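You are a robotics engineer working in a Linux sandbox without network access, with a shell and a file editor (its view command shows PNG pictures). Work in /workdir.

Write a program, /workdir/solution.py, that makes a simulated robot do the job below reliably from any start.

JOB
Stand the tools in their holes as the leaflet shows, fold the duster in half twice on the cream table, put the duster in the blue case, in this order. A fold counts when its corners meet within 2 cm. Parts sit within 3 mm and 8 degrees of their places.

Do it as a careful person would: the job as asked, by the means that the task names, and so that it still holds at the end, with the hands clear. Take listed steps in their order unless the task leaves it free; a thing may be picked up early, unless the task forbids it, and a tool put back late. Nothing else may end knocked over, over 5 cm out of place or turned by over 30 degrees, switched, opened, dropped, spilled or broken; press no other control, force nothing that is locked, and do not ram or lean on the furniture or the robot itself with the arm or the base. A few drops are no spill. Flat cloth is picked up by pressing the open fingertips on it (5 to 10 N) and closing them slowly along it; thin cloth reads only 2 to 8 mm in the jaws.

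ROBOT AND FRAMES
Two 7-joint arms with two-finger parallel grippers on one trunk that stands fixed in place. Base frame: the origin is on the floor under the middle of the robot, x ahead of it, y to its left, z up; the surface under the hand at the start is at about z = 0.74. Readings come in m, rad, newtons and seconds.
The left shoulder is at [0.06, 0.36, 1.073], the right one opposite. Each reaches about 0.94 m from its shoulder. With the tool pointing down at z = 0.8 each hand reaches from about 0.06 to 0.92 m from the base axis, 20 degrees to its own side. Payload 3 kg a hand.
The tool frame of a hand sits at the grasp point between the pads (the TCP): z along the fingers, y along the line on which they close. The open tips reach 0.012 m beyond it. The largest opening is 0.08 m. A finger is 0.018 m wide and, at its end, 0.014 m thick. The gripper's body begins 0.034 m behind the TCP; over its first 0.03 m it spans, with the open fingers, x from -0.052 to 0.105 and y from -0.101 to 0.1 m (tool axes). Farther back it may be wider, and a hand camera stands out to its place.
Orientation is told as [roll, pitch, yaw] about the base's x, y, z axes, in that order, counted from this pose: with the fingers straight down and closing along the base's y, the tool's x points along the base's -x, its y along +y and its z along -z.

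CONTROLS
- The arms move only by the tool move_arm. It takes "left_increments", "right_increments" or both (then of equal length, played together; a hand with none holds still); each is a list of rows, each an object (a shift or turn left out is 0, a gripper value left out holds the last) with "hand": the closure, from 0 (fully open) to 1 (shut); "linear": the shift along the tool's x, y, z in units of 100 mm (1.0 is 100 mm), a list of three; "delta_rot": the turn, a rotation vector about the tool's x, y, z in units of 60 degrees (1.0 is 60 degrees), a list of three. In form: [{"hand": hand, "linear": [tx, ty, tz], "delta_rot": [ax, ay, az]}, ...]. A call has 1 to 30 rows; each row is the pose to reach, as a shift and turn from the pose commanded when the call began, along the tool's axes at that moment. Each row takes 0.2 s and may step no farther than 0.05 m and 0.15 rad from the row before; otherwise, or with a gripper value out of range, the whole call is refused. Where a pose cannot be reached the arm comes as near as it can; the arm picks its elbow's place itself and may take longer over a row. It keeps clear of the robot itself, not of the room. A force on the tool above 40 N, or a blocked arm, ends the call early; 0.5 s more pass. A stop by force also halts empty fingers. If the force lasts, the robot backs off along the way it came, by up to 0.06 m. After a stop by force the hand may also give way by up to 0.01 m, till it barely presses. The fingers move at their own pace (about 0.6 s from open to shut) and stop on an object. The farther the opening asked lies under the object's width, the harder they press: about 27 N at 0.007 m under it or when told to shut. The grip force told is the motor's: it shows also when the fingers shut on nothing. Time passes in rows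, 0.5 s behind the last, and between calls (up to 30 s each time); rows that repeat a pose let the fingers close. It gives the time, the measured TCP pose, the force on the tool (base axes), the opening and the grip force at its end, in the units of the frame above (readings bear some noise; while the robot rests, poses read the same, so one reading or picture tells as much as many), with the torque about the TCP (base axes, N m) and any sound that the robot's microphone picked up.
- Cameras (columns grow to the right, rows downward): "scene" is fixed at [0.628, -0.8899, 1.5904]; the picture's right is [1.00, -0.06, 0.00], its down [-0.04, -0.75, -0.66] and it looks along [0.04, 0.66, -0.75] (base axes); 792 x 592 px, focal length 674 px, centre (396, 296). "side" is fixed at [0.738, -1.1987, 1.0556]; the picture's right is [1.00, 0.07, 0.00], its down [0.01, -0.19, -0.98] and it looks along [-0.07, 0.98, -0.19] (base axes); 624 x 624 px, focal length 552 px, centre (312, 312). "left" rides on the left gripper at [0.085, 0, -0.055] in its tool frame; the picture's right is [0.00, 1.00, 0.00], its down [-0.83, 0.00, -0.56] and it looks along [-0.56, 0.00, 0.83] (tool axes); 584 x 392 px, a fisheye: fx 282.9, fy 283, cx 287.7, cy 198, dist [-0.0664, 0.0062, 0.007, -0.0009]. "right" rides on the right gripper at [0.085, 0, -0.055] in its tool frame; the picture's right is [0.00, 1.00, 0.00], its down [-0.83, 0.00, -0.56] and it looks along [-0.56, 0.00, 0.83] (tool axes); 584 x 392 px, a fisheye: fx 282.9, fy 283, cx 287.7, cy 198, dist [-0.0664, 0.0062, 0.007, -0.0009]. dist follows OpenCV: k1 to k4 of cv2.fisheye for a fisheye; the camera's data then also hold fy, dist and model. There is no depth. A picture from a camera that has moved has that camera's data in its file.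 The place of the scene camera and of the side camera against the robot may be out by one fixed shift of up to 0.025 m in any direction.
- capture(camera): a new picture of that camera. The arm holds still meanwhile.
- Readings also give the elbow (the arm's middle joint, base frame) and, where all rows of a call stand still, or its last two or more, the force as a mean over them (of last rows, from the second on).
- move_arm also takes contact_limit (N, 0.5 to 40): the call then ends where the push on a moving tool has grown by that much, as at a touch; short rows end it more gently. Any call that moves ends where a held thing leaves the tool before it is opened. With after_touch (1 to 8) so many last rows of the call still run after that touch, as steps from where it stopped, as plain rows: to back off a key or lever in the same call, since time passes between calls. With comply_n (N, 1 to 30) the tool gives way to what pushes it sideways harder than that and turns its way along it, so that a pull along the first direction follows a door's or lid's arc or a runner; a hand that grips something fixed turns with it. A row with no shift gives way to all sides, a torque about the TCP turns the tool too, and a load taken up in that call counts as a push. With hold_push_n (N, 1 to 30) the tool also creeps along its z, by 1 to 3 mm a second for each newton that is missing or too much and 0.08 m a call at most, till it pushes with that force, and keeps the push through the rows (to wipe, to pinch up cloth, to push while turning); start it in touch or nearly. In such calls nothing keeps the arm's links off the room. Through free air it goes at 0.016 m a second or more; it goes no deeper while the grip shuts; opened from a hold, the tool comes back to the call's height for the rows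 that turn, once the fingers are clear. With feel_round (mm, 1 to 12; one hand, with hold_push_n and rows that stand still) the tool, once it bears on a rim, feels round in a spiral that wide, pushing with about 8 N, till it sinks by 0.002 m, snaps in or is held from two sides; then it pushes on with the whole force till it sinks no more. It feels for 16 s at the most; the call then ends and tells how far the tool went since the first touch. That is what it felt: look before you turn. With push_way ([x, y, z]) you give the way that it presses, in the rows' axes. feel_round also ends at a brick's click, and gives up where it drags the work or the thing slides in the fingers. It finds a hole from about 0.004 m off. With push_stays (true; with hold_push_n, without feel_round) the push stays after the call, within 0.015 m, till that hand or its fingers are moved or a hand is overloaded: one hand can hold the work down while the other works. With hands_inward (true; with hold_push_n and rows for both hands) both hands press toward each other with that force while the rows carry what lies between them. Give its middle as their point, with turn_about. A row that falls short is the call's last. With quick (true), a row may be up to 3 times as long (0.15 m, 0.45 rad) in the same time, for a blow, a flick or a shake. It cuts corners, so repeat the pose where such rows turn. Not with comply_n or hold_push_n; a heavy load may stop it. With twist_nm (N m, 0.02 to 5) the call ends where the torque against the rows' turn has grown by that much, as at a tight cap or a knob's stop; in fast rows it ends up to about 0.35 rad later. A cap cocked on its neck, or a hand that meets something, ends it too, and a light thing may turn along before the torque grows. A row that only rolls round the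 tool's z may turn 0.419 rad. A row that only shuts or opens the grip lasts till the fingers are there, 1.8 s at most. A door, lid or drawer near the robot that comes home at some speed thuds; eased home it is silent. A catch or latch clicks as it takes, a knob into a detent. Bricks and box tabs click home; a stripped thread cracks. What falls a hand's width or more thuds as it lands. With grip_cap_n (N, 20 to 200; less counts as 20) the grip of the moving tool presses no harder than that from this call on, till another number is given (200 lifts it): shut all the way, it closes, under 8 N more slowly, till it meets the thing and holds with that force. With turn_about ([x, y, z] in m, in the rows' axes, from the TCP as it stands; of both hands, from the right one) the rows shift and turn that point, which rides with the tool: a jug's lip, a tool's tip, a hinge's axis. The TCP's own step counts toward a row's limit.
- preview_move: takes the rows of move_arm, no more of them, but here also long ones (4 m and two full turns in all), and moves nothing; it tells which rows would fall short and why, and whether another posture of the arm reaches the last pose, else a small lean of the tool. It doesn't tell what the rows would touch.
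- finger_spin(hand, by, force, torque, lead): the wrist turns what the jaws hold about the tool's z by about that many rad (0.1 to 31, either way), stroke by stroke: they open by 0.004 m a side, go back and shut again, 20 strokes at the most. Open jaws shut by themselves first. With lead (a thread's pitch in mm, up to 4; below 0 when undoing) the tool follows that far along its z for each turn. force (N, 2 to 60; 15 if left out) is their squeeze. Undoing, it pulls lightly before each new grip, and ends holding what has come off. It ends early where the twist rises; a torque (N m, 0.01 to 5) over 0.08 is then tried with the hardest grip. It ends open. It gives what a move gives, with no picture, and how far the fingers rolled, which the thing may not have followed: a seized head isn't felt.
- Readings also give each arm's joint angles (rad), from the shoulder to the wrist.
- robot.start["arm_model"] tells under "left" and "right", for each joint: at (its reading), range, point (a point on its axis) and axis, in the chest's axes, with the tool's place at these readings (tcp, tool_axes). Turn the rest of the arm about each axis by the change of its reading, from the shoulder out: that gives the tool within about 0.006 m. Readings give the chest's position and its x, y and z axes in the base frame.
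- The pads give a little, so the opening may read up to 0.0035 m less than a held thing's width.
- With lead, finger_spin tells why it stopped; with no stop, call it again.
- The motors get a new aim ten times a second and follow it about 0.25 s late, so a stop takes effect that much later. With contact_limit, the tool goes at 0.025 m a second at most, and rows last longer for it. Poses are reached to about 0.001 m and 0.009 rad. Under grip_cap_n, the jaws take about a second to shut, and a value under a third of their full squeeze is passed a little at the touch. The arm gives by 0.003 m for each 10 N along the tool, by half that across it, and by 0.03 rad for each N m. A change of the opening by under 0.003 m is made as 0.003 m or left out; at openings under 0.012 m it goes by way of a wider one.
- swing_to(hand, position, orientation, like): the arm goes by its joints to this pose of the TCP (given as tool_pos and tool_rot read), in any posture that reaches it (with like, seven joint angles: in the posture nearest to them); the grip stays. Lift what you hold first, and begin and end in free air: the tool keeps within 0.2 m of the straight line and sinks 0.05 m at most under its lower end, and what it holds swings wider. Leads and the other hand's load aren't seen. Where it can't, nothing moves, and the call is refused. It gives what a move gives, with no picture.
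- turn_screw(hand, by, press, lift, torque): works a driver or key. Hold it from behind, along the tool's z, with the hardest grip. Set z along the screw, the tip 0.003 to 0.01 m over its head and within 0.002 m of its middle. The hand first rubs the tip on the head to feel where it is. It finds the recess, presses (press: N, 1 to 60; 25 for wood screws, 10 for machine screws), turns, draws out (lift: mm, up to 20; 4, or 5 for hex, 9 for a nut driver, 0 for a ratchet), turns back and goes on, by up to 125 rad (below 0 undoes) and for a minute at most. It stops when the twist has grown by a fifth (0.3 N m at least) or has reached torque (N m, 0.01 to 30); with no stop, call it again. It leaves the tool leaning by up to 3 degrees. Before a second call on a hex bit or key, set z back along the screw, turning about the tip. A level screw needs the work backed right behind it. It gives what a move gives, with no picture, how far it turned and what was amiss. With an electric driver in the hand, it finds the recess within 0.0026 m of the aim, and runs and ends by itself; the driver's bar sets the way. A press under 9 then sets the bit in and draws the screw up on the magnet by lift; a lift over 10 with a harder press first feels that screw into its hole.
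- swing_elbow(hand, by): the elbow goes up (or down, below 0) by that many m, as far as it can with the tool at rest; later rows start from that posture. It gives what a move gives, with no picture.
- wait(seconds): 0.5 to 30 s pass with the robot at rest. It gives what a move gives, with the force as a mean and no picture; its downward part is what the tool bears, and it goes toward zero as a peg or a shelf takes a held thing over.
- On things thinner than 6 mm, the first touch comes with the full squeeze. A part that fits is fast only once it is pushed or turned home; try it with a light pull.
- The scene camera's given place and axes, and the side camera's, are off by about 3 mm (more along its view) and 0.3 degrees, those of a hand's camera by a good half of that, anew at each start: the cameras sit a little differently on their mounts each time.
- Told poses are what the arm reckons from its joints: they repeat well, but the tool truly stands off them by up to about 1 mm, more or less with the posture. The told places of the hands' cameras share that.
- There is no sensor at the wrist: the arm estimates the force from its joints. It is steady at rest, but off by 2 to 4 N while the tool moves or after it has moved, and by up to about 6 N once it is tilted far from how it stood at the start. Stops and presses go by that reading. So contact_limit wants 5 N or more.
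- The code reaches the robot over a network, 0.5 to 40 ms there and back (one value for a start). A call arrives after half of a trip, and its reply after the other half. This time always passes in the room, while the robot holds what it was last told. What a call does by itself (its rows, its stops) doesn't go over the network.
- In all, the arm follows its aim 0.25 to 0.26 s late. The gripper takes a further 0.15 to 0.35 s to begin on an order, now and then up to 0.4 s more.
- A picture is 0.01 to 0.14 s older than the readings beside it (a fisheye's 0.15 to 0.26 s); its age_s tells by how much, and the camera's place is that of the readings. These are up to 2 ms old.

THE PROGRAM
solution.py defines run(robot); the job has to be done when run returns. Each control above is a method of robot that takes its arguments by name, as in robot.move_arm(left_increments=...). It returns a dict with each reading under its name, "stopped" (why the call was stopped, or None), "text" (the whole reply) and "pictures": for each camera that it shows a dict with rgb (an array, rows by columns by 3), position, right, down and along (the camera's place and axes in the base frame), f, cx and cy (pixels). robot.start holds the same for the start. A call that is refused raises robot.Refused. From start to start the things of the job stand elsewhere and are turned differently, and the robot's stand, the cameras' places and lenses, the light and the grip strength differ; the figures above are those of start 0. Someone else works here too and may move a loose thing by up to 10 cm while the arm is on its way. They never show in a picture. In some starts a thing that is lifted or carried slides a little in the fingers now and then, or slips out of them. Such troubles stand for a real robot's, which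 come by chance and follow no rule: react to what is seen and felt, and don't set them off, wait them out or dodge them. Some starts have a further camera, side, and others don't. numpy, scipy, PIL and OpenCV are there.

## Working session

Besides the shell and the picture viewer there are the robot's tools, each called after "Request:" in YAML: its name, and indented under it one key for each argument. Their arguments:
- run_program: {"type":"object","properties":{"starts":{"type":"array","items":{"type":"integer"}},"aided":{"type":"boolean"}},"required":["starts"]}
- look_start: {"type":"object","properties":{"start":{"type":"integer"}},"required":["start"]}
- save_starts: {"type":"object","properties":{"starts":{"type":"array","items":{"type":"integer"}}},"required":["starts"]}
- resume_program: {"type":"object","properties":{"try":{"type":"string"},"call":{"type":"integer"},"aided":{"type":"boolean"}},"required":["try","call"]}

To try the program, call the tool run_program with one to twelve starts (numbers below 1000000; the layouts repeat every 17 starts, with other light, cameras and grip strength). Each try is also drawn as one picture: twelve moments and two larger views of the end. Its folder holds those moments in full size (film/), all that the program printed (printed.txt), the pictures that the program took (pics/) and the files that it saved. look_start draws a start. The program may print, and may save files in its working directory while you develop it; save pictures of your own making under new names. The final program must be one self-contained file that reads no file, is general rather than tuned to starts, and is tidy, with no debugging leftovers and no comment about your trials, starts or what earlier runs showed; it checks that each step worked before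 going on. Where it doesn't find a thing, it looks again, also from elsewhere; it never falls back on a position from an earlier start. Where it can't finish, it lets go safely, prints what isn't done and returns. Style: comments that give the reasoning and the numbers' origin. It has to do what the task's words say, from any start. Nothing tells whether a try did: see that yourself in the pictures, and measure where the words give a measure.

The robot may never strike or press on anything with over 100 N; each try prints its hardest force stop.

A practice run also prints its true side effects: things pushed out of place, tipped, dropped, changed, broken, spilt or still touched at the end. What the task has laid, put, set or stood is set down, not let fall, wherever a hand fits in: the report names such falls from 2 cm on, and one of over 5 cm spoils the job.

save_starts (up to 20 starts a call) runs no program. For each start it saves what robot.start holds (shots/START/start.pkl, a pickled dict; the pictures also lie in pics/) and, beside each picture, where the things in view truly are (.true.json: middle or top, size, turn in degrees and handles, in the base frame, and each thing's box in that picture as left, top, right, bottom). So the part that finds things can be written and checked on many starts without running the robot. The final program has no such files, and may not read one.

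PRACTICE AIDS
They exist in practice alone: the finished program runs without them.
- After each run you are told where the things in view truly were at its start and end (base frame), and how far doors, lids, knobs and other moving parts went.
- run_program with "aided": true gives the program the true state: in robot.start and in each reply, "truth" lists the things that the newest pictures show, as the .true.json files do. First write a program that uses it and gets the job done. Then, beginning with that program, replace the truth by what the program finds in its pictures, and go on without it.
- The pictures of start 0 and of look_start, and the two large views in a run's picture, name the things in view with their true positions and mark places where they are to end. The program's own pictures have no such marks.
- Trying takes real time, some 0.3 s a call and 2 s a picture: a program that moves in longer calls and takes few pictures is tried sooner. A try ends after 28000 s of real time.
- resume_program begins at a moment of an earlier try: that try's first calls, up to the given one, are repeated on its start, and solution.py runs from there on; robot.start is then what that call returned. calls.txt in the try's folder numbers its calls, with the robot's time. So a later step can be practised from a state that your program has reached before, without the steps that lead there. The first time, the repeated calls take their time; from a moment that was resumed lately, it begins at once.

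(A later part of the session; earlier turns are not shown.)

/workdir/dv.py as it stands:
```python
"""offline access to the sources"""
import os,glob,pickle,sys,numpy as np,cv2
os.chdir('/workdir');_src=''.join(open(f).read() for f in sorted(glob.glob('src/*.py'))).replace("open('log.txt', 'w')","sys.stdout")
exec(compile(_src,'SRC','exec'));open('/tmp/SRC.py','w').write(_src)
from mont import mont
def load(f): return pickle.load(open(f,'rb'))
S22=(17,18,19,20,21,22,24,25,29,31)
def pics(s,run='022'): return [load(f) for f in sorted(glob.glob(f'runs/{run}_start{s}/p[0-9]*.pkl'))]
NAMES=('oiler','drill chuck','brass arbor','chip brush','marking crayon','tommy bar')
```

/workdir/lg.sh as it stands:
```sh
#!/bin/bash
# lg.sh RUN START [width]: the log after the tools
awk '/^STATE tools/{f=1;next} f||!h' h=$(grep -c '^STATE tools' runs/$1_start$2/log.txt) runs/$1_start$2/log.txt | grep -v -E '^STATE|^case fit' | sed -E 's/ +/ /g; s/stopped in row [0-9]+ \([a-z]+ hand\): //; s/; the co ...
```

```bash
cd /workdir; cat src/70_duster.py
```

```text
# ----------------------------------------------------------------------------
# Steps 2 and 3: the duster. Places are (u, v) in the table's frame, and so are yaws.
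# ----------------------------------------------------------------------------

SIDE = 0.293                    # the duster's edge, measured in pictures of it lying flat
CLOTH_Z = TABLE_Z + 0.002       # the top of one layer
BITE = 0.012                    # a corner is pinched this far from its edges
EDGE_OPENING, GATHER = 0.044, 0.03      # a pinch across a hem: so much cloth buckles up in the jaws
OVERHANG = 0.018                # so much of the folded duster stands out stiffly over the table's end
SCOOP_GAP = 0.003               # between the table's end and a fingertip that rises beside it
CELL = 0.002
V = {}  #DEV
CASE_ASIDE = (0.455, 0.15)      # where the case waits, between the folding place and the shirt


def across(direction):
    return np.array([-direction[1], direction[0]])


def lean_apart(spacing):
    """The wrists need 0.26 m between them, and stand 0.3 m behind the TCPs."""
    return float(np.degrees(max(0.26 - spacing, 0) / 0.6)) * 1.8


class Outline:
    """The duster as one picture shows it, laid on a grid of the table."""

    def __init__(self, view, table, z=CLOTH_Z, up_to_v=WALL_V):
        places = table.grid((-0.1, 0.72), (-0.1, up_to_v), CELL, z)
        self.view, self.places, self.cells = view, places, table.uv(places)
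        yellow = ndimage.binary_opening(view.read(view.colour('yellow'), places) > 0.5, iterations=2)
        # Seen at a slant, its sheen pales it to the hue of wood; there is none of that in the folding place.
        u, v = np.moveaxis(self.cells, -1, 0)
        blueness, wooden = view.read(view.features[1], places), view.read(view.features[0], places) > 0.32
        mask = ndimage.binary_propagation(largest_patch(yellow), mask=(
            (blueness < -0.33) & (view.read(view.clear, places) > 0.5) & (u > 0) & (u < 0.33) & (v > 0) & (v < 0.27)))
        self.mask = ndimage.binary_fill_holes(ndimage.binary_dilation(mask, iterations=3, mask=(blueness < -0.4) & ~wooden))
        self.points = self.cells[self.mask]
        self.area = len(self.points) * CELL ** 2
        if self.area < 0.004:       # the oiler shows as less than half of this, the tightest heap as more
            raise Setback('the duster is not in the picture')
        border = max(cv2.findContours(self.mask.astype(np.uint8), cv2.RETR_LIST, cv2.CHAIN_APPROX_NONE)[0], key=len)
        self.border = border[:, 0, 1], border[:, 0, 0]
        self.rim = self.cells[self.border]

    def tip(self, direction):
        reach = self.points @ unit(direction)
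        return self.points[reach > reach.max() - CELL].mean(0)

    def inward(self, tip):
        """The line that halves the cloth's angle at a tip."""
        near = self.points[np.linalg.norm(self.points - tip, axis=1) < 0.035]
        return unit(near.mean(0) - tip)

    def depth(self):
        """For each point of the duster, its distance from the rim."""
        return ndimage.distance_transform_edt(self.mask)[self.mask] * CELL

    def bluntness(self):
        """For each point of the rim, the cloth's share of its surroundings: 0.25 at a square corner."""
        disc = cv2.getStructuringElement(cv2.MORPH_ELLIPSE, (31, 31)).astype(np.float32)
        return cv2.filter2D(self.mask.astype(np.float32), -1, disc / disc.sum())[self.border]

    def corner(self, tip):
        """Where the hems meet at that tip; None unless it lies flat and square."""
        distance = np.linalg.norm(self.rim - tip, axis=1)
        near = self.rim[(distance > 0.012) & (distance < 0.06)]
        side = (near - tip) @ across(self.inward(tip)) > 0
        if min(side.sum(), (~side).sum()) < 12:
            return None
        hems = near[side], near[~side]
        normals = np.array([np.linalg.svd(hem - hem.mean(0))[2][1] for hem in hems])
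        if abs(normals[0] @ normals[1]) > 0.35:     # 20 degrees off square
            return None
        meet = np.linalg.solve(normals, [n @ hem.mean(0) for n, hem in zip(normals, hems)])
        # Blur rounds a flat corner off by up to 6 mm. The rim's cells lie half a cell inside.
        return meet - 0.7 * CELL * self.inward(tip) if span(meet, tip) < 0.011 else None

    def edges(self, sideways=False):
        """Pairs of rim points to lift the duster by, the best first. After a draw the front tip is a
        true corner, and the straight rim that runs from it a hem. The rim at the back, where the
        hands were, would only give the same lay again."""
        blunt = self.bluntness()
        sharpest = np.flatnonzero((blunt == ndimage.minimum_filter1d(blunt, 15, mode='wrap')) & (blunt < 0.38))
        picks = np.union1d(sharpest, np.arange(0, len(self.rim), 7))
        front = self.rim[:, 1].min()
        bonus = np.isin(picks, sharpest) * np.interp(self.rim[picks, 1] - front, (0.02, 0.12), (0.07, 0.02))
        pairs = []
        for i, j in itertools.permutations(range(len(picks)), 2):
            a, b = self.rim[picks[i]], self.rim[picks[j]]
            # Nearer than 0.185 m the wrists would meet, or 0.22 m with one hand behind
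            # the other; aslant the other way the arms would cross.
            slant = azimuth(b - a)
            if np.interp(slant, (-80, -50), (0.22, 0.185)) < span(a, b) < SIDE + 0.02 and -100 < slant < 45:
                beside = (self.rim - a) @ across(unit(b - a))
                side = 1 if beside.max() < -beside.min() else -1
                outward = side * across(unit(b - a))
                worth = (0.5 * span(a, b) + bonus[i] + bonus[j] - 2 * min((side * beside).max(), 0.04)
                         - 0.15 * max(outward[1], 0) - 0.03 * outward[1] - 0.001 * max(slant - 15, 0)
                         + 0.3 * sideways * (abs(outward[0]) > 0.9))
                pairs.append((worth, a, b, outward))
        return [pair[1:] for pair in sorted(pairs, key=lambda pair: -pair[0])]

    def rim_at(self, place, outward):
        """The duster's outermost point in the lane that a finger sweeps through the place."""
        offsets = self.points - place
        lane = offsets[(abs(offsets @ across(outward)) < 0.005) & (abs(offsets @ outward) < 0.06)]
        return place + outward * (lane @ outward).max() if len(lane) else place

    def front_corner(self, way):
        """Of the duster lying square with the table: its front corner towards +u (way 1) or -u (-1)."""
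        near = self.points[np.linalg.norm(self.points - self.tip((way, -1)), axis=1) < 0.04]
        return np.array([way * np.percentile(way * near[:, 0], 97), np.percentile(near[:, 1], 3)]) + (way * CELL / 2, -CELL / 2)

    def front_hem(self):
        """Its two front corners, if a whole hem lies flat between them; else None."""
        near, far = (self.corner(self.tip((way, -1))) for way in (-1, 1))
        return (near, far) if near is not None and far is not None and abs(span(near, far) - SIDE) < 0.014 else None

    def measures(self, along_u, along_v):
        """Whether it is a rectangle of that size. Two layers that are 0.02 m out of
        step are 0.01 m wider than they should be, and their thickness adds 0.005 m.
        What droops over the table's end may make it look 0.015 m shorter."""
        sides = self.box()[1]
        over = sides - (along_u, along_v)
        return bool(self.area > 0.88 * sides.prod() and np.all(over > (-0.02, -0.008)) and over.max() < 0.02)

    def box(self):
        """Middle, sides (along u, along v) and yaw of the smallest rectangle round the duster."""
        middle, sides, angle = cv2.minAreaRect(self.rim.astype(np.float32))
        return np.array(middle), np.array(sides if abs(wrap(angle, 0, 180)) < 45 else sides[::-1]) + CELL, wrap(angle, 0, 90)


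class CornerView:
    """A close view of a folded corner, laid on a fine grid at height z. The corner lies near the
    frame's origin and points the way (+-1, +-1); both of the grid's axes run inwards."""
    STEP = 0.0005

    def __init__(self, view, frame, way, z):
        self.view, self.frame, self.way, self.z = view, frame, np.array(way), z
        self.ticks = np.arange(-0.05, 0.066, self.STEP)
        self.inward = np.meshgrid(self.ticks, self.ticks, indexing='ij')
        places = frame.point(-way[0] * self.inward[0], -way[1] * self.inward[1], z)
        self.shade = view.read(np.log(view.rgb.sum(-1) + 12), places)
        self.cloth = largest_patch(ndimage.gaussian_filter(view.read(view.features[1], places), 1) < -0.35)

    def hems(self):
        """Where a sharp line of any direction shows. A flat hem changes ln(brightness) by 0.008 or more
        a cell, over a centimetre or more; the weave and the grain do so only in short specks."""
        rises = [ndimage.gaussian_filter(self.shade, 1.3, order=order) for order in ((1, 0), (0, 1))]
        rises = [rise - ndimage.median_filter(rise, size=size) for rise, size in zip(rises, ((15, 1), (1, 15)))]
        sharp, along = 0, np.arange(-8, 8.1, 0.5)
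        for c, s, _ in (heading(angle) for angle in range(0, 180, 10)):
            line = np.zeros((19, 19), np.float32)
            np.add.at(line, (np.round(9 - along * s).astype(int), np.round(9 + along * c).astype(int)), 1 / len(along))
            sharp = np.maximum(sharp, abs(cv2.filter2D(c * rises[0] + s * rises[1], -1, line)))
        noise = np.median(sharp[self.cloth & (np.minimum(*self.inward) > 0.02)])
        patches = ndimage.label(sharp > max(0.008, 2.5 * noise), np.ones((3, 3)))[0]
        lengths = [np.hypot(a.stop - a.start, b.stop - b.start) for a, b in ndimage.find_objects(patches)]
        return np.array([0, *lengths])[patches] > 0.01 / self.STEP

    def corners(self):
        """As seen from straight above: the outermost reach of all layers, the top layer's corner, and
        any steps in the rim. The top layer begins where no hem lies farther in, however it curls; a
        step is the corner of a lower layer that is short or tucked under."""
        near = self.cloth & (np.maximum(*self.inward) < 0.035) & (np.minimum(*self.inward) > -0.015)
        if near.sum() < 400 or not self.cloth[-20:, -20:].all():
            raise Setback('the folded corner is not in the picture')
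        outer = np.array([np.percentile(side[near], 0.5) for side in self.inward])
        a, b = self.inward[0] - outer[0], self.inward[1] - outer[1]
        busy = (self.hems() | ~self.cloth) & (np.maximum(a, b) < 0.045) & (a + b < 0.06)
        quiet = ~np.logical_or.accumulate(np.logical_or.accumulate(busy[::-1, ::-1], 0), 1)[::-1, ::-1]
        tops = np.maximum(np.c_[a[quiet], b[quiet]] - 0.002, 0)     # a hem's line is 4 mm wide
        found = [outer, outer + tops[np.linalg.norm(tops, axis=1).argmin()]]
        for axis, cloth in enumerate((self.cloth, self.cloth.T)):
            rim = np.where(cloth.any(0), self.ticks[cloth.argmax(0)], self.ticks[-1])
            lane = np.flatnonzero(abs(self.ticks - outer[1 - axis] - 0.0255) < 0.0195)
            lane = lane[lane < len(rim) - 8]
            jump = np.array([np.median(rim[k - 8:k - 2]) - np.median(rim[k + 3:k + 9]) for k in lane])
            steps = lane[jump > np.median(jump) + 0.0018]       # the weave frays the rim by under 1 mm
            found += [np.roll([rim[k + 6], self.ticks[k] - 0.002], axis) for k in steps[-1:]]
        return [self.frame.point(*(-self.way * corner)) for corner in found]

    def top_z(self, corner):
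        """As seen at a flat angle along the first axis: how high the layers stand at that corner.
        The higher they do, the farther out they seem to reach."""
        a, b = -self.way * self.frame.uv(corner)
        camera = -self.way[0] * self.frame.uv(self.view.position)[0]
        reach = np.percentile(self.inward[0][self.cloth & (abs(self.inward[1] - b) < 0.008)], 0.3)
        return self.z + (self.view.position[2] - self.z) * (a - reach) / (camera - reach)


class DusterStep:
    def __init__(self, bench):
        self.bench, self.table = bench, bench.table
        self.left, self.right = bench.left, bench.right
        self.home = Case(*bench.case.centre[:2], bench.case.yaw)
        self.tried = []     # places where the hand came up empty
        self.last_area = 0  # of the duster before the last round of spreading

    # -- looking and taking hold

    def axes(self, yaw, lean=0.0, roll=0.0):
        return pose(self.table.yaw + yaw, lean, roll)

    def yaw_of(self, arm):
        return wrap(split(arm.R)[1] - self.table.yaw)

    def look(self, u, v, z=1.08, height=CLOTH_Z):
        view = self.bench.look(self.table.point(u, v - 0.04, z), self.table.yaw + 90)
        if z > 1.05:
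            self.right.unwind()
        outline = Outline(view, self.table, height)
        self.dev('look area %.2f' % (outline.area / SIDE ** 2))  #DEV
        return outline

    def find(self, u, v):
        """Looks where the duster should be, then all over the table, and again from over its middle."""
        for place in ((u, v), (0.15, 0.2), (0.45, 0.2), (0.15, 0.45)):
            try:
                outline = self.look(*place, 1.12)
            except Setback:
                continue
            middle = outline.points.mean(0)
            return outline if span(middle, place) < 0.12 else self.look(*np.clip(middle, 0.05, (0.55, 0.4)), 1.12)
        raise Setback('the duster was not found')

    def dev(self, *a):  #DEV
        T = TRUTH.get('duster'); C = T and np.c_[self.table.uv(T['own_corners']), np.array(T['own_corners'])[:, 2] - TABLE_Z]  #DEV
        log('[%.0f p%d]' % (self.right.time, dev_note.n), *a, T and np.round(C * 1000).astype(int).tolist(), 'w %.4f %.4f' % (self.left.width, self.right.width), 'elb %.2f %.2f' % (self.left.elbow[2], self.right.elbow[2]))  #DEV

    def off_walls(self, places):
        """By how much places are too near the case for the open fingers (0.045 m), or the table's edges."""
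        case = self.bench.case
        xy = abs(Table(case.centre, case.yaw).uv(self.table.point(*places.T))) - CASE_HALF
        return np.maximum(0.05 - abs(xy.max(1)), 0) + np.maximum(0.03 - places.min(1), 0)

    def bare(self, places):
        """Whether fingertips may be set down there: on the table, and clear of the block and the case."""
        u, v = np.transpose(places)
        return (u > 0.003) & (v > 0.003) & (v < 0.285) & (u < self.table.uv(self.bench.case.centre)[0] - CASE_HALF[0] - 0.015)

    def untried(self, places):
        return np.all([np.linalg.norm(places - place, axis=1) > 0.025 for place in self.tried + [(9, 9)]], axis=0)

    def plan_touch(self, arm, place, yaws, opening, lean=0):
        """The hand's pose with its open fingertips on the table at the place, for the best of the
        yaws; it leans more than asked only to reach. None if there is no room or reach."""
        bench, best = self.bench, (-np.inf, None)
        for (rank, yaw), more in itertools.product(enumerate(yaws), (0, 10, -10, 20, -20, 30)):
            R = self.axes(yaw, lean + more)
< truncated lines 254-422 >
...', a, b, whole, '%.3f' % span(a, b), 'stuck' * stuck)  #DEV
        self.step_aside(self.right)
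        for arm, place, touch in zip((self.left, self.right), places, touches):
            try:
                self.pinch(arm, outline, touch, -outward, opening)
            except Setback:
                self.tried.append(place)
                raise
        return True

    def spread(self, outline):
        """One round of spreading. Both hands hang the duster before the table's front edge and draw
        it onto the top: the edge smooths out the lower corners, which would land tucked under."""
        if not self.take_edge(outline):
            return self.pull_out(outline)
        spacing, u = span(self.left.p, self.right.p) - 0.004, 0.165
        self.carry(spacing, (u, 0.15, 0.93, 0), (u, 0.09, 1.06, 0))
        # Where the robot stands close to the table, its own shoulder may cut this part short.
        self.carry(spacing, (u, 0.04, 1.06, -40), (u, -0.04, 1.05, -50), (u, -0.04, 0.92, -50), step=0.03,
                   must_arrive=False)
        self.carry(spacing, (u, 0.04, 0.88, -35), (u, 0.13, 0.83, 0), (u, 0.29, 0.78, 5), step=0.022)
        self.let_go(self.left, self.right)
        self.step_aside(self.left)
        self.tried = []

    # -- folding

    def take_middle(self, outline):
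        """If the duster lies flat, both hands pinch the middles of its side hems, with both
        fingertips on the cloth. At a smaller opening than this they slide without raising a fold."""
        hem, opening = outline.front_hem(), 0.05
        if hem is None or outline.area < 0.85 * SIDE ** 2:
            return False
        along = unit(hem[1] - hem[0])
        back, plans = across(along), []
        for arm, corner, way in zip((self.left, self.right), hem, (1, -1)):
            middle = corner + SIDE / 2 * back
            rim = outline.rim_at(middle, -way * along)
            place = rim + way * BITE * along
            touch = self.plan_touch(arm, place, [azimuth(way * along)], opening)
            if not (touch and span(rim, middle) < 0.015 and self.bare([place - 0.05 * back, place + 0.05 * back]).all()):
                return False
            plans.append((arm, touch, way * along))
        self.step_aside(self.right)
        for arm, touch, inward in plans:
            self.pinch(arm, outline, touch, inward, opening, firm=0.002)
        return True

    def fold_once(self):
        """Hanging from its middle line the duster folds itself, and no corner needs to be handled.
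        It is drawn onto the table as a strip along u that stands out over the table's end."""
        spacing = span(self.left.p, self.right.p) + 0.003    # a slack crease would sag into a bow
        u = SIDE / 2 - OVERHANG
        self.carry(spacing, (u, 0.16, 0.85, 0), (u, 0.09, 0.93, 0), step=0.025)
        self.carry(spacing, (u, 0.04, 0.93, -40), (u, -0.04, 0.92, -50), (u, -0.04, 0.84, -50), step=0.03,
                   must_arrive=False)
        self.carry(spacing, (u, 0.04, 0.82, -35), (u, 0.13, 0.80, 0), (u, 0.205, 0.785, 0), step=0.02)
        self.carry(spacing, (u, 0.22, 0.768, 0), step=0.01)
        self.let_go(self.left, self.right)
        self.step_aside(self.left)

    def tips_at(self, u, v, z, roll, opening=None, rows=1, yaw=90):
        """A goal for the right hand's fingertips; they close in the plane of the second fold."""
        R = self.axes(yaw, 0, roll * np.sign(yaw))
        return to(self.table.point(u, v, z) - TIP * R[:, 2], R, opening, rows)

    def scoop(self, outline, v, yaw):
        """Takes all layers where they stand out over the table's end; a pinch from above would get
        only the upper one. The lower finger rises beside the table and lifts them, then stays there
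        while the upper one comes down: closing from both sides would push the layers out of step."""
        arm = self.right
        outside = min(outline.rim_at(np.array([0.0, v]), np.array([-1.0, 0.0]))[0] - 0.014, -0.032)

        def lower_tip(u, z, roll, opening, rows=1):
            half = opening / 2 * heading(-roll)
            return self.tips_at(u + half[0], v, z + half[1], roll, opening, rows, yaw)

        arm.rise()
        arm.unwind()
        self.bench.travel(arm, *lower_tip(outside, 0.78, -35, MAX_OPENING)[:3])
        # The flatter the better, but where the robot stands close to the table its own base is in the way.
        for roll in (-65, -58, -50, -42, -35):
            goal = lower_tip(outside, 0.712, roll, MAX_OPENING)
            if arm.attempt(goal, step=0.02) and np.linalg.norm(arm.p - goal[0]) < 0.004:
                break
        arm.go(lower_tip(-SCOOP_GAP, 0.712, roll, MAX_OPENING, rows=3), lower_tip(-SCOOP_GAP, 0.745, roll, MAX_OPENING, rows=4),
               *(lower_tip(-SCOOP_GAP, 0.745, roll, w) for w in np.arange(0.072, 0.012, -0.008)),
               lower_tip(-SCOOP_GAP, 0.745, roll, 0.016, rows=2), lower_tip(-SCOOP_GAP, 0.745, roll, 0.0, rows=3), to())
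        self.bench.view(arm); self.dev('scoop', '%.3f %.3f' % (v, outside), roll, arm.force)  #DEV
        self.check_held(arm)

    def fold_again(self, outline):
        """Lays the end that stands out on the far one. The new crease is to stand out in its turn,
        so the strip is first pulled that far. The hand stays low and rolls forward early, so that
        the corners beside it droop the way they are to lie. Returns where the lower corners lay."""
        arm, tips = self.right, self.tips_at
        u, v = outline.front_corner(-1)
        # The end may droop, so the far one also has a say in how much of it the fingers will get.
        bite = (SIDE + 0.003 - outline.front_corner(1)[0] - u) / 2 - SCOOP_GAP
        grip = 0.058        # nearer to the corners, the other wing would flop over
        v += grip
        if not 0.006 < bite < 0.03:
            raise Setback('the strip does not stand out as it should')
        self.scoop(outline, v, 90)
        arm.go(tips(-0.012, v, 0.775, -25), step=0.015)
        pull = -0.156 + bite
        for _ in range(3):
            arm.go(tips(pull, v, 0.80, 15), tips(-0.04, v, 0.81, 15), tips(0.015, v, 0.825, 15), step=0.015)
            end, side = Outline(self.bench.view(arm), self.table, CLOTH_Z + 0.002).front_corner(1)
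            self.dev('far end', '%.3f %.3f %.3f %.3f' % (end, side, pull, bite))  #DEV
            too_far = end - (SIDE / 2 - OVERHANG + 0.004)
            if too_far > 0.03:
                raise Setback('the lower layer has stayed behind')
            if too_far < 0.004:
                break
            pull -= too_far
        self.check_held(arm)
        u, v = end - bite - 0.005, side + grip - 0.002      # by so much the upper half creeps as it is laid down
        arm.go(tips(u - 0.045, v, 0.805, 35), tips(u + 0.002, v, 0.78, 35), tips(u, v, 0.76, 28, rows=5),
               tips(u, v, 0.76, 25, 0.024, rows=4), tips(u + 0.024, v, 0.758, 22, rows=4),
               tips(u + 0.028, v, 0.775, 15), step=0.01)
        self.bench.view(arm); result(self, 'landed')  #DEV
        # A light stroke towards the corners, just over the four layers, lays them down.
        arm.attempt(tips(end - 0.07, side + 0.022, 0.78, 0, 0.0), tips(end - 0.06, side + 0.017, 0.751, 0),
                    tips(end + 0.015, side + 0.01, 0.75, 0), step=0.008)
        arm.go(to(arm.p + 0.03 * UP, rows=2), to(at(arm.p, 0.87), opening=MAX_OPENING), step=0.025)
        return self.table.point(end, side)

    # -- checking the corners

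    def corner_view(self, frame, way, z, slant):
        """A CornerView from as low as the hand has room. The camera stands straight over
        the corner, or inwards along u by slant times its height and looks outwards."""
        arm, bench = self.right, self.bench
        views = ((90 - 90 * way[0], 10),) if slant else ((90, -18), (45, -18), (0, -18))
        for height, (yaw, lean) in itertools.product(np.arange(0.83 if slant else 0.88, 0.95, 0.02), views):
            R, camera = self.axes(yaw, lean), frame.point(-way[0] * slant * (height - z), 0, height)
            p = camera - R @ HAND_CAMERA
            if arm.yaw_free(split(R)[1], p) and hand_clearance(p, R, MAX_OPENING, bench.case.standing()) > 0.012:
                break
        return CornerView(bench.look(camera, self.table.yaw + yaw, lean), frame, way, z)

    def check_corners(self, outline, way, ground, layers, limits, hidden=()):
        """Checks how far apart the corners are that point that way, seen from above, and how high the
        top one stands; returns them. hidden are corners as seen before they were covered."""
        z = ground + 0.0025 * layers
        frame = Table(self.table.point(*outline.tip(way)), self.table.yaw + outline.box()[2])
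        corners = self.corner_view(frame, way, z, 0).corners()
        apart = max(span(a, b) for a, b in itertools.combinations([*corners, *hidden], 2))
        n = dev_note.n; hh = 0  #DEV
        height = 0.0        # over the table's end the layers droop
        if self.table.uv(corners[0])[0] > 0 and (apart < limits[0] or V.get('all')):
            height = self.corner_view(frame, way, z, 1.8).top_z(np.mean(corners[:2], 0)) - ground
        result(self, 'close%s' % ('S' if z < 0.748 else 'T' if z < 0.753 else 'C'), None, 'first p%d est %s hid %s gap %.0f h %.0f' % (n, np.round(1000 * self.table.uv(corners)).astype(int).tolist(), len(hidden) and np.round(1000 * self.table.uv(hidden)).astype(int).tolist(), 1000 * apart, 1000 * height))  #DEV
        self.expect(apart < limits[0] and height < limits[1], 'the corners do not meet')
        return corners

    # -- putting it into the case

    def put_away(self, outline):
        """Takes all four layers at the middle of the crease and tows the duster, lying flat, round and
        over the case's wall; lifted by one point it would collapse."""
        arm, table, case = self.right, self.table, self.bench.case
        v = np.median(outline.points[outline.points[:, 0] < 0.03, 1])
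        self.scoop(outline, v, -90)
        arm.go(self.tips_at(-0.01, v, 0.77, -30, yaw=-90), step=0.01)
        # The duster turns about a point 0.09 m behind the grip, which is steered onto the case's middle line.
        inside = Table(case.point(0, INSIDE_Y), case.yaw)
        pivot, course, goals = inside.uv(arm.p + 0.09 * table.U), 180 + wrap(table.yaw - case.yaw), []
        while pivot[0] + 0.09 < 0.05 or course > 45:
            steer = np.clip(azimuth((0.08, -pivot[1])) - course, -7, 7)
            course += steer
            pivot += heading(course)[:2] * (0.004 if abs(steer) == 7 or pivot[0] > -0.05 else 0.008)
            x, y = pivot + 0.09 * heading(course)[:2]
            z = np.interp(x, (-0.2, -0.13, -0.03, 0.052), (0.775, 0.805, 0.805, 0.768))
            goals.append(to(inside.point(x, y, z), pose(case.yaw + course + 90, 0, 15)))
        arm.go(*goals)
        self.check_held(arm)
        arm.attempt(to(opening=0.024, rows=4), to(arm.p + 0.01 * inside.U + 0.015 * UP, rows=2),
                    to(at(arm.p + 0.01 * inside.U, TRAVEL_Z), opening=MAX_OPENING))

    # -- the two steps as a whole

    def recover(self):
        """After a setback: what is still held is laid down on the table, and both hands are cleared."""
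        arms = self.right, self.left
        holder = next((arm for arm in arms if self.holds(arm) and arm.p[2] > TABLE_Z + 0.03), None)
        for arm in arms:
            if arm is not holder:
                arm.attempt(to(opening=MAX_OPENING, rows=4))
        for arm in arms:
            try:
                if arm is holder:
                    self.step_aside(arm.other)
                    self.lay_out(arm)
                self.step_aside(arm)
            except Setback as setback:
                log('SETBACK2', setback)  #DEV
                # Over the table the duster may be let go anywhere; before it, the hand first comes back.
                u, v = self.table.uv(arm.p)
                arm.attempt(to(self.table.point(max(u, 0.1), max(v, 0.1), arm.p[2] + 0.02)))
                arm.attempt(to(opening=MAX_OPENING, rows=4))
                arm.rise()

    def expect(self, condition, complaint):
        if not condition:
            raise Setback(complaint)

    def fold_and_store(self, leeway):
        """From the duster held flat by both hands to the duster in the case. Corners may be 0.02 m apart.
        The pictures may miss 5 mm of that, and each stage may add a mm or two."""
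        self.fold_once()
        mark(self.bench, 'fold1', self.home)  #DEV
        outline = self.look(0.13, 0.16, 1.02)
        result(self, 'fold1', outline)  #DEV
        self.expect(outline.measures(SIDE, SIDE / 2), 'the first fold is not a plain strip')
        far = self.check_corners(outline, (1, -1), TABLE_Z, 2, leeway + (0.0115, 0.016))
        self.check_corners(outline, (-1, -1), TABLE_Z, 2, leeway + (0.0125, 0.016))
        moved = self.fold_again(outline) - far[0]
        mark(self.bench, 'fold2', self.home)  #DEV
        outline = self.look(0.07, 0.16, 0.98, TABLE_Z + 0.008)
        result(self, 'fold2', outline)  #DEV
        self.expect(outline.measures(SIDE / 2, SIDE / 2), 'the second fold is not a plain square')
        self.check_corners(outline, (1, -1), TABLE_Z, 4, leeway + (0.0135, 0.024), far + moved)
        self.put_away(outline)
        mark(self.bench, 'case', self.home)  #DEV
        middle = self.table.uv(self.bench.case.point(0, INSIDE_Y))
        outline = self.look(*middle, 1.0, FLOOR_Z + 0.008)
        result(self, 'case', outline)  #DEV
        self.expect(outline.measures(SIDE / 2, SIDE / 2) and span(outline.box()[0], middle) < 0.03, 'the duster does not lie square in the case')
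        self.check_corners(outline, (-1, 1), FLOOR_Z, 4, leeway + (0.0145, 0.024))
        if self.right.time < V.get('again', 0): raise Setback('AGAIN')  #DEV

    def run(self):
        """A fold that is not good is shaken out and made anew: spreading works from any lay."""
        folds = 0
        for _ in range(150):
            if self.right.time > V.get('until', 9999): break  #DEV
            try:
                log('ROUND %.0f' % self.right.time)  #DEV
                outline = self.find(0.17, 0.19)
                if self.take_middle(outline):
                    folds += 1
                    return self.fold_and_store(np.minimum(np.array([0.0002, 0.001]) * (folds - 1), (0.002, 0.015)))
                self.spread(outline)
            except Setback as setback:
                log('SETBACK', setback)  #DEV
                self.recover()
        raise Setback('no fold came out with its corners together')

    def return_case(self):
        """The case goes back to where it stood, and the duster is to lie in it as before."""
        bench = self.bench
        if not bench.measure_case(bench.case):
            bench.find_case()
        slide_case(bench, self.home)
        self.look(*self.table.uv(bench.case.point(0, INSIDE_Y)), 1.0, FLOOR_Z + 0.008); result(self, 'home')  #DEV
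```

```bash
cd /workdir; sed -n 254,425p src/70_duster.py
```

```text
            p = self.table.point(*place) - TIP * R[:, 2]
            if arm.yaw_free(split(R)[1], p) and arm.reaches(p, R) and arm.reaches(p + 0.05 * UP, R):
                room = min(hand_clearance(p, R, opening, bench.case.standing()), bench.room(p, R), 0.015)
                worth = 1e4 * room - 5 * rank - abs(more)
                if room > 0.003 and worth > best[0] and abs(lean + more) <= 30:
                    best = worth, (p, R)
        return best[1]

    def hover(self, arm, touch, opening):
        if touch is None:
            raise Setback(f'the {arm.side} hand cannot get at the duster')
        p, R = touch
        self.bench.travel(arm, at(p, TABLE_Z + 0.06), R, opening)
        arm.raise_elbow()
        arm.go(to(at(p, TABLE_Z + 0.04), R, rows=2))    # the fingertips are still over the rim's height

    def holds(self, arm):
        return 0.0008 < arm.width < 0.016       # a pinch of one layer reads 0.002, a handful up to 0.012

    def check_held(self, *arms):
        for arm in arms:
            if not self.holds(arm):
                raise Setback(f'the {arm.side} hand does not hold the duster')

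    def grab(self, outline):
        """A handful from the middle of a heap. At the back the fingers close along
        the wooden block's length, so that they cannot take that as well."""
        arm, places = self.right, outline.points
        place = places[(outline.depth() - 2 * self.off_walls(places) + self.untried(places)).argmax()]
        self.tried.append(place)
        yaws = (90, 75, 105, 270) if place[1] > 0.26 else (90, 60, 120, 30, 150, 0, 180)
        self.hover(arm, self.plan_touch(arm, place, yaws, 0.064), 0.064)
        arm.attempt(to(at(arm.p, TABLE_Z + 0.018), rows=5), contact_limit=6)
        arm.attempt(to(opening=0.0), to(), to())
        self.dev('grab', place, arm.p[2])  #DEV
        self.check_held(arm)

    def pinch(self, arm, outline, touch, inward, opening, firm=0.0013):
        """Sets the open fingertips down and closes them slowly. On cloth they press with 7 N, as the
        task says. Astride a corner they slide on the bare table, where they judder from 4 N on.
        If the cloth was only pushed along, they try again a little farther in."""
        self.hover(arm, touch, opening)
        p, R = touch
        for _ in range(3):
            for limit in (6, 9):    # the force reading may jump by 6 N as the arm sets off
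                arm.attempt(to(at(p, TABLE_Z + 0.005), R, rows=12), contact_limit=limit)
                if arm.p[2] < TABLE_Z + 0.03:
                    break
            z0 = arm.p[2]  #DEV
            fingertips = [self.table.uv(p + way * (opening / 2 + 0.006) * R[:, 1]) for way in (-1, 1)]
            on_cloth = any(np.linalg.norm(outline.points - tip, axis=1).min() < 0.005 for tip in fingertips)
            for force in (7 if on_cloth else 2, 2, 1):
                closing = [to(opening=w) for w in np.arange(arm.width - 0.004, 0.011, -0.004)]
                if arm.attempt(to(), *closing, to(opening=0.0, rows=3),
                               hold_push_n=force, push_way=(arm.R.T @ -UP).tolist()):
                    break
            self.dev('pinch', arm.side, self.table.uv(p + TIP * R[:, 2]), 'yaw %.0f' % self.yaw_of(arm), 'touch %.4f' % z0, on_cloth, force)  #DEV
            if arm.width > firm:
                break
            p = p + 0.005 * heading(self.table.yaw + azimuth(inward)) * (firm < 0.0015)
            opening = min(opening + 0.008 * (firm > 0.0015), MAX_OPENING)
            arm.attempt(to(arm.p + 0.003 * UP, opening=0.015, rows=3))
            arm.go(to(arm.p + 0.022 * UP, rows=2), to(at(p, arm.p[2] + 0.022), R, opening, rows=3))
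        # Left pressing, it would trip the other arm's force stop.
        if not arm.attempt(to(arm.p + 0.003 * UP)):
            arm.attempt(to(arm.p + 0.003 * UP))
        self.check_held(arm)

    def let_go(self, *arms):
        together({arm: [to(opening=max(0.04, arm.width), rows=4), to(arm.p + 0.03 * UP, rows=2),
                        to(at(arm.p, max(arm.p[2] + 0.04, TRAVEL_Z - 0.03)), opening=MAX_OPENING)] for arm in arms})

    def move(self, arm, *stations, step=0.045):
        """One hand through stations (u, v, z, yaw), leaning as its reach asks for."""
        goals = [to(self.table.point(u, v, z), self.axes(yaw)) for u, v, z, yaw in stations]
        arm.go(*(to(p, arm.leant(p, R)) for p, R, _ in arm.plan(goals, step)), step=step + 0.001)

    def step_aside(self, arm):
        """Out of the other arm's way and its pictures."""
        u, v, z, yaw = (0.5, -0.03, 1.0, 110) if arm is self.right else (-0.17, 0.42, 1.1, -30)
        p = self.table.point(u, v, z)
        self.bench.travel(arm, p, arm.leant(p, self.axes(yaw)))
        arm.unwind()

    def carry(self, spacing, *stations, step=0.045, must_arrive=True):
        """Both hands, spacing apart along u and cameras outside, through stations (u of their middle,
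        v, z, roll). Before the table only the left one rolls: its palm would meet the right shoulder."""
        goals, lean = {self.left: [], self.right: []}, max(lean_apart(spacing), 5)
        for u, v, z, roll in stations:
            goals[self.left].append(to(self.table.point(u - spacing / 2, v, z), self.axes(0, lean + 5, roll)))
            goals[self.right].append(to(self.table.point(u + spacing / 2, v, z), self.axes(180, lean - 5, -max(roll, 0))))
        arrived = together(goals, step)
        log('Q', stations[-1], self.left.joints.round(1), self.right.joints.round(1), 'w %.4f %.4f' % (self.left.width, self.right.width))  #DEV
        self.check_held(self.left, self.right)
        if must_arrive and not arrived:
            raise Setback('the hands did not get where they should')

    # -- making room

    def make_room(self):
        """The heap goes to the back, and the case to where the heap lay, with its strip at the back."""
        arm = self.right
        for _ in range(6):
            outline = self.find(0.36, 0.2)
            if np.mean((outline.points[:, 0] > 0.29) & (outline.points[:, 1] < 0.36)) < 0.03 \
                    and np.mean(outline.points[:, 1] < 0.3) < 0.03:
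                return slide_case(self.bench, Case(*self.table.point(*CASE_ASIDE)[:2], self.table.yaw))
            try:
                self.grab(outline)
                self.move(arm, (*self.table.uv(arm.p), 1.17, 70), (0.11, 0.49, 1.15, 80))
                arm.wait(1)
                self.move(arm, (0.11, 0.49, 0.95, 80), (0.13, 0.46, 0.79, 80), step=0.025)
            except Setback as setback:
                log('SETBACK', setback)  #DEV
            self.let_go(arm)
        raise Setback('the duster could not be moved out of the way')

    # -- spreading

    def pull_out(self, outline):
        """One hand lets a heap hang and draws it out along u, long enough for two hands. It takes
        the top layer at the sharpest tip that has bare table round it, else a handful."""
        arm, rim = self.right, outline.rim
        worth = (np.linalg.norm(rim - outline.points.mean(0), axis=1) - outline.bluntness()
                 - 10 * self.off_walls(rim) - (rim[:, 1] > 0.26) - ~self.untried(rim))
        tip = rim[worth.argmax()]
        inward = outline.inward(tip)
        place = tip + (GATHER - EDGE_OPENING / 2) * inward
        touch = self.plan_touch(arm, place, azimuth(inward) + np.array([90, 270, 70, 250, 110, 290]), EDGE_OPENING)
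        if touch and worth.max() > -0.4:
            self.tried.append(tip)
            self.pinch(arm, outline, touch, inward, EDGE_OPENING)
        else:
            self.grab(outline)
        self.lay_out(arm)

    def lay_out(self, arm):
        yaw, start, end = (90, 0.12, 0.30) if arm is self.right else (0, 0.2, 0.04)
        self.move(arm, (*self.table.uv(arm.p), max(arm.p[2], 1.1), self.yaw_of(arm)), (start, 0.15, 1.15, yaw))
        self.check_held(arm)
        self.move(arm, (start, 0.15, 0.93, yaw), (end, 0.15, 0.79, yaw), step=0.035)
        self.let_go(arm)
        self.tried = []

    def take_edge(self, outline):
        """Both hands pinch the best edge near its ends, across it, with one fingertip on the cloth:
        this takes only the top layer. False if no edge will do."""
        # A flap along one side stays in the jaws round after round; lifted by a side edge, it falls open.
        stuck = 0.65 * SIDE ** 2 < outline.area < min(self.last_area + 0.05 * SIDE ** 2, 0.9 * SIDE ** 2)
        stuck = stuck and not outline.front_hem()
        self.last_area = 0 if stuck else outline.area
        opening = EDGE_OPENING
        for a, b, outward in outline.edges(stuck):
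            corners = outline.corner(a), outline.corner(b)
            whole = all(c is not None for c in corners) and abs(span(*corners) - SIDE) < 0.014
            a, b = corners if whole else (a, b)
            along, bite = unit(b - a), BITE if whole else BITE + 0.004      # a heap's tips are round
            places = np.array([outline.rim_at(place, outward) + (opening / 2 - GATHER) * outward
                               for place in (a + bite * along, b - bite * along)])
            fingertips = np.vstack([places + reach * outward for reach in (-opening / 2 - 0.01, opening / 2 - 0.005)])
            if not (self.bare(fingertips).all() and self.untried(places).all()):
                continue
            touches = [self.plan_touch(arm, place, [azimuth(way * along)], opening, lean_apart(span(*places)))
                       for arm, place, way in zip((self.left, self.right), places, (1, -1))]
            if all(touches):
                break
        else:
            return False
        log('edge', a, b, whole, '%.3f' % span(a, b), 'stuck' * stuck)  #DEV
        self.step_aside(self.right)
        for arm, place, touch in zip((self.left, self.right), places, touches):
            try:
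```

```bash
cd /workdir; cat src/90_main.py; cat dev/lib.py; cat dev/m23.py; cat sm.sh; ./lg.sh 077 169 180 | awk 'NR<2000' | grep -n -E 'ROUND|SETBACK' | head -70
```

```text
# ----------------------------------------------------------------------------
# The job
# ----------------------------------------------------------------------------

def insist(action, bench, tries=3):
    """Repeats an action that begins by looking, with the hands cleared in between."""
    for left in reversed(range(tries)):
        try:
            return action()
        except Setback as setback:
            log('INSIST', setback)  #DEV
            if not left:
                raise
            clear_hands(bench)


def clear_hands(bench):
    """Both hands open and rise. The steps lay down what they hold before they give up."""
    for arm in (bench.right, bench.left):
        try:
            if arm.width < 0.015:
                arm.attempt(to(opening=0.024, rows=4))
            arm.rise()
            arm.attempt(to(opening=MAX_OPENING))
        except Setback as setback:
            print(f'The {arm.side} hand may not be clear: {setback}.')


def run(robot):
    bench = Bench(robot)
    to_do = ['stand the tools in their holes', 'fold the duster twice and put it in the case',
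             'slide the case back to its place']
    try:
        insist(bench.get_bearings, bench)
        ToolStep(bench).run()
        to_do.pop(0)
        duster = DusterStep(bench)
        mark(bench, 'tools', duster.home)  #DEV
        insist(duster.make_room, bench)
        mark(bench, 'room', duster.home)  #DEV
        duster.run()
        to_do.pop(0)
        insist(duster.return_case, bench)
        print('The tools stand in their holes, and the duster lies folded in the case.')
    except Setback as setback:
        print(f'Stopped: {setback}. Not done: {"; ".join(to_do)}.')
    clear_hands(bench)
def corners(D):
    C=np.array(TRUTH['duster']['own_corners']);return np.c_[D.table.uv(C),C[:,2]-TABLE_Z]
def result(D,tag,o=None,more=''):
    box=''
    if o is not None: m,s,a=o.box();box='box %s %s %.0f fill %.2f'%(np.round(m*1000),np.round(s*1000),a,o.area/s.prod())
    if 'duster' not in TRUTH: return log('RESULT',tag,'p%d'%dev_note.n,'t %.0f'%D.right.time,box,more)
    C=corners(D)*1000;d=np.linalg.norm(C[:,None]-C,axis=2);k=np.lexsort((C[:,2],C[:,0]>C[:,0].mean())) if d.max()>150 else np.argsort(C[:,2])
    dd=np.sort(d[np.triu_indices(4,1)]).round();xy=np.linalg.norm(C[:,None,:2]-C[:,:2],axis=2).max()
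    log('RESULT',tag,'p%d'%dev_note.n,'t %.0f'%D.right.time,np.round(C[k]).astype(int).tolist(),box,more,'pairs %s'%dd[:2] if d.max()>150 else 'max %.0f xy %.0f'%(dd[-1],xy))
V.update(all=True,again=2000,until=2300)
#!/bin/bash
# sm.sh RUN START...: one line per round
r=$1; shift; for s in "$@"; do echo "== $s"; ./lg.sh $r $s 330 | grep -E 'ROUND|SETBACK|RESULT|^edge|look area|scoop2' | grep -v -E 'RESULT (far|near|close)' | sed -E 's/RESULT (\w+) (p[0-9]+) t [0-9]+ \[\[.*\]\] /\1 \2 /; s/box \[[^]]*\] //; s/\[\[.*//; s/\[[0-9]+ (p[0-9]+)\] look area/\1/; s/\[[0-9]+ p[0-9]+\] scoop2 \S+/roll/; s/edge \[.*\] /e /; s/SETBACK the/!/; s/ROUND/@/; s/(hand|arm) does not hold the duster/lost/; s/\. / /g; s/\.\]/]/g' | tr '\n' ' ' | tr '@' '\n' | sed 's/  */ /g' | uniq -f2 | head -${N:-30}; echo; done
11:ROUND 296
15:ROUND 324
25:ROUND 389
35:ROUND 454
36:SETBACK the duster was not found
37:ROUND 474
38:SETBACK the duster was not found
39:ROUND 496
40:SETBACK the duster was not found
41:ROUND 517
42:SETBACK the duster was not found
43:ROUND 537
44:SETBACK the duster was not found
45:ROUND 557
46:SETBACK the duster was not found
47:ROUND 577
48:SETBACK the duster was not found
49:ROUND 598
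51:SETBACK the duster was not found
52:ROUND 619
53:SETBACK the duster was not found
54:ROUND 638
55:SETBACK the duster was not found
56:ROUND 658
57:SETBACK the duster was not found
58:ROUND 679
59:SETBACK the duster was not found
60:ROUND 699
62:SETBACK the duster was not found
63:ROUND 723
64:SETBACK the duster was not found
65:ROUND 745
66:SETBACK the duster was not found
67:ROUND 766
68:SETBACK the duster was not found
69:ROUND 787
70:SETBACK the duster was not found
71:ROUND 808
72:SETBACK the duster was not found
73:ROUND 830
75:SETBACK the duster was not found
76:ROUND 851
77:SETBACK the duster was not found
78:ROUND 871
79:SETBACK the duster was not found
80:ROUND 891
81:SETBACK the duster was not found
82:ROUND 912
83:SETBACK the duster was not found
84:ROUND 930
86:SETBACK the duster was not found
87:ROUND 954
88:SETBACK the duster was not found
89:ROUND 976
90:SETBACK the duster was not found
91:ROUND 998
92:SETBACK the duster was not found
93:ROUND 1019
94:SETBACK the duster was not found
95:ROUND 1040
96:SETBACK the duster was not found
97:ROUND 1061
99:SETBACK the duster was not found
100:ROUND 1085
101:SETBACK the duster was not found
102:ROUND 1105
103:SETBACK the duster was not found
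104:ROUND 1125
105:SETBACK the duster was not found
106:ROUND 1147
```

```bash
cd /workdir; ./lg.sh 077 169 260 | head -38; ls runs/077_start169 | head; ls runs/077_start169/pics | sed -n 1,60p | tr '\n' ' '
```

```text
[241] swing right [ 0.6065 -0.2967 1.0408] [ 0.543 0.202 -0.394 1.873 -0.108 1.342 -0.614] None
[241 p29] look area 0.34 [[332, 345, 1], [417, 312, 1], [467, 194, 1], [318, 172, 1]] w 0.0800 0.0800 elb 1.38 1.37
[250 p29] grab [0.432 0.232] 0.7596 [[332, 345, 1], [417, 312, 1], [467, 194, 1], [318, 172, 1]] w 0.0800 0.0029 elb 1.38 1.26
[270 p31] look area 0.24 [[95, 498, 1], [84, 552, 2], [89, 475, 14], [96, 399, 2]] w 0.0800 0.0796 elb 1.38 1.40
[273 p32] look area 0.22 [[95, 498, 1], [84, 552, 2], [89, 475, 14], [96, 399, 2]] w 0.0800 0.0796 elb 1.38 1.31
slide plan (0.0935, -0.03, 0, 0, 38, 38)
wall 0.0038 [-2.2 2.5 1.2]
lag 0.0 38.229285681719034
slid 0.0038 [-3.5 2.2 -1. ] [-0.0008 -0.0006 -0.0006]
case at [0.4548 0.1469] 0.6152763804416281 expected [0.455 0.15 ] 295 s
ROUND 296
[302 p35] look area 0.07 [[95, 498, 1], [84, 552, 2], [89, 475, 14], [96, 399, 2]] w 0.0800 0.0199 elb 1.38 1.40
[305 p36] look area 0.22 [[95, 498, 1], [84, 552, 2], [89, 475, 14], [96, 399, 2]] w 0.0800 0.0199 elb 1.38 1.30
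[315 p36] grab [0.094 0.488] 0.7595 [[95, 498, 1], [84, 552, 2], [89, 475, 14], [96, 399, 2]] w 0.0800 0.0058 elb 1.38 1.20
ROUND 324
[327 p37] look area 0.22 [[306, 165, 19], [212, 180, 1], [293, 131, 42], [269, 98, 1]] w 0.0800 0.0798 elb 1.38 1.40
[330 p38] look area 0.19 [[306, 165, 19], [212, 180, 1], [293, 131, 42], [269, 98, 1]] w 0.0800 0.0798 elb 1.38 1.39
edge [0.228 0.236] [0.336 0.06 ] False 0.206 
[349 p38] pinch left [0.2225 0.2139] yaw -58 touch 0.7564 True 7 [[306, 165, 19], [212, 180, 1], [293, 131, 42], [269, 98, 1]] w 0.0032 0.0798 elb 1.20 1.39
[367 p38] pinch right [0.3083 0.0618] yaw 121 touch 0.7574 True 7 [[306, 165, 19], [212, 180, 1], [293, 131, 42], [269, 98, 1]] w 0.0018 0.0036 elb 1.20 1.34
Q (0.165, 0.09, 1.06, 0) [ 1.7 0.1 -0.5 2.1 -0.2 0.6 0.5] [ 0.2 -0.5 -0.1 2.5 0.1 1.2 -2.3] w 0.0018 0.0028
Q (0.165, -0.04, 0.92, -50) [ 1.6 0.4 -0.4 2. 1.9 0.6 -0.9] [ 0.1 -0.5 -0.3 3. -0.1 0.8 -2.5] w 0.0018 0.0028
Q (0.165, 0.29, 0.78, 5) [ 1.5 0.7 -0.5 2.2 1.3 0.1 -0.9] [ 0.4 0.5 -0.1 2.2 0.5 0.5 -2.5] w 0.0017 0.0028
[389] swing left [0.3662 0.2152 1.1003] [ 0.44 -0.689 0.002 2.632 0. 1.196 -0.866] None
ROUND 389
[394 p39] look area 0.22 [[157, 223, 28], [111, 261, 2], [159, 216, 9], [240, 301, 50]] w 0.0797 0.0798 elb 1.37 1.40
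edge [0.106 0.3 ] [0.284 0.24 ] False 0.188 
[400] swing right [ 0.5253 -0.5746 1.0009] [-0.155 -0.017 -0.276 2.283 -0.01 0.878 -1.562] None
[416 p39] pinch left [0.105 0.2468] yaw -19 touch 0.7586 True 7 [[157, 223, 28], [111, 261, 2], [159, 216, 9], [240, 301, 50]] w 0.0040 0.0798 elb 1.27 1.39
[430 p39] pinch right [0.2605 0.2203] yaw 161 touch 0.7558 True 7 [[157, 223, 28], [111, 261, 2], [159, 216, 9], [240, 301, 50]] w 0.0038 0.0030 elb 1.27 1.31
Q (0.165, 0.09, 1.06, 0) [ 1.5 0.1 -0.3 2.1 -0.2 0.6 0.5] [ 0. -0.4 0. 2.5 0.2 1.2 -2.4] w 0.0038 0.0024
Q (0.165, -0.04, 0.92, -50) [ 1.4 0.4 -0.1 2. 1.9 0.5 -1. ] [-0. -0.5 -0.2 3. 0. 0.8 -2.6] w 0.0038 0.0024
Q (0.165, 0.29, 0.78, 5) [ 1.2 0.6 -0.2 2.2 1.1 -0.1 -0.8] [ 0.3 0.5 0.1 2.2 0.4 0.5 -2.4] w 0.0038 0.0024
[454] swing left [0.3665 0.2165 1.0999] [ 0.436 -0.695 0.003 2.635 0.002 1.194 -0.862] None
ROUND 454
SETBACK the duster was not found
ROUND 474
SETBACK the duster was not found
calls.txt
film
film.png
log.txt
p001.pkl
p002.pkl
p003.pkl
p004.pkl
p005.pkl
p006.pkl
000_left.json 000_left.png 000_right.json 000_right.png 000_scene.json 000_scene.png 000_side.json 000_side.png 005_right.json 005_right.png 008_right.json 008_right.png 012_right.json 012_right.png 016_right.json 016_right.png 020_right.json 020_right.png 024_right.json 024_right.png 028_right.json 028_right.png 031_right.json 031_right.png 035_right.json 035_right.png 039_right.json 039_right.png 050_right.json 050_right.png 059_right.json 059_right.png 063_right.json 063_right.png 074_right.json 074_right.png 083_right.json 083_right.png 086_right.json 086_right.png 097_right.json 097_right.png 1003_right.json 1003_right.png 1006_right.json 1006_right.png 1009_right.json 1009_right.png 1012_right.json 1012_right.png 1019_right.json 1019_right.png 1022_right.json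 1022_right.png 1025_right.json 1025_right.png 1028_right.json 1028_right.png 1035_right.json 1035_right.png 
```

```bash
cd /workdir; cat pz.py; python pz.py 077_start169:38,39,40,41; awk '{print}' runs/077_start169/calls.txt | awk -F'[ :]' '1' | grep -n -E 't=4[0-6][0-9]|4[0-6][0-9]\.[0-9] s' | head -40 | cut -c1-220; head -3 runs/077_start169/calls.txt
```

```text
"""pz.py RUN:n,n,... ...: raw hand pictures with the true corners -> v/a.png"""
from dv import *
ims=[];lab=[]
for a in sys.argv[1:]:
    run,ns=a.split(':');run=glob.glob(f'runs/{run}*')[0]
    for n in ns.split(','):
        pic,T,p,R=load(f'{run}/p{int(n):03d}.pkl');v=View(pic,0.08);im=pic['rgb'][...,::-1].copy()
        for j,c in enumerate(T.get('duster',{}).get('own_corners',[])): cv2.circle(im,tuple(int(x) for x in v.pixel(c)),1,[(0,0,255),(255,0,0),(0,160,0),(255,0,255)][j],-1)
        ims.append(im[:330]);lab.append(f'{run[5:]} {n}')
mont(ims,3,1,'v/a.png',lab)
226:226 402.8 s move_arm
227:227 403.6 s swing_elbow
228:228 404.5 s move_arm
229:229 407.1 s move_arm
230:230 415.6 s move_arm
231:231 416.4 s move_arm
232:232 419.3 s move_arm
233:233 420.2 s swing_elbow
234:234 421.1 s move_arm
235:235 423.7 s move_arm
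236:236 429.8 s move_arm
237:237 430.6 s move_arm
238:238 433.7 s move_arm
239:239 437.0 s move_arm
240:240 442.2 s move_arm
241:241 445.2 s move_arm
242:242 448.2 s move_arm
243:243 453.6 s swing_to
244:244 457.3 s move_arm
245:245 458.3 s wait
246:246 458.4 s capture
247:247 459.2 s move_arm
248:248 460.2 s wait
249:249 460.2 s capture
250:250 462.4 s move_arm
251:251 463.4 s wait
252:252 463.4 s capture
253:253 465.8 s move_arm
254:254 466.9 s wait
255:255 466.9 s capture
256:256 468.3 s move_arm
257:257 469.6 s move_arm
969:969 1401.2 s move_arm
970:970 1401.9 s move_arm
971:971 1404.4 s move_arm
972:972 1405.5 s wait
973:973 1405.5 s capture
974:974 1408.0 s swing_to
975:975 1408.8 s move_arm
976:976 1409.8 s wait
1 2.4 s move_arm
2 4.5 s move_arm
3 5.5 s wait
```

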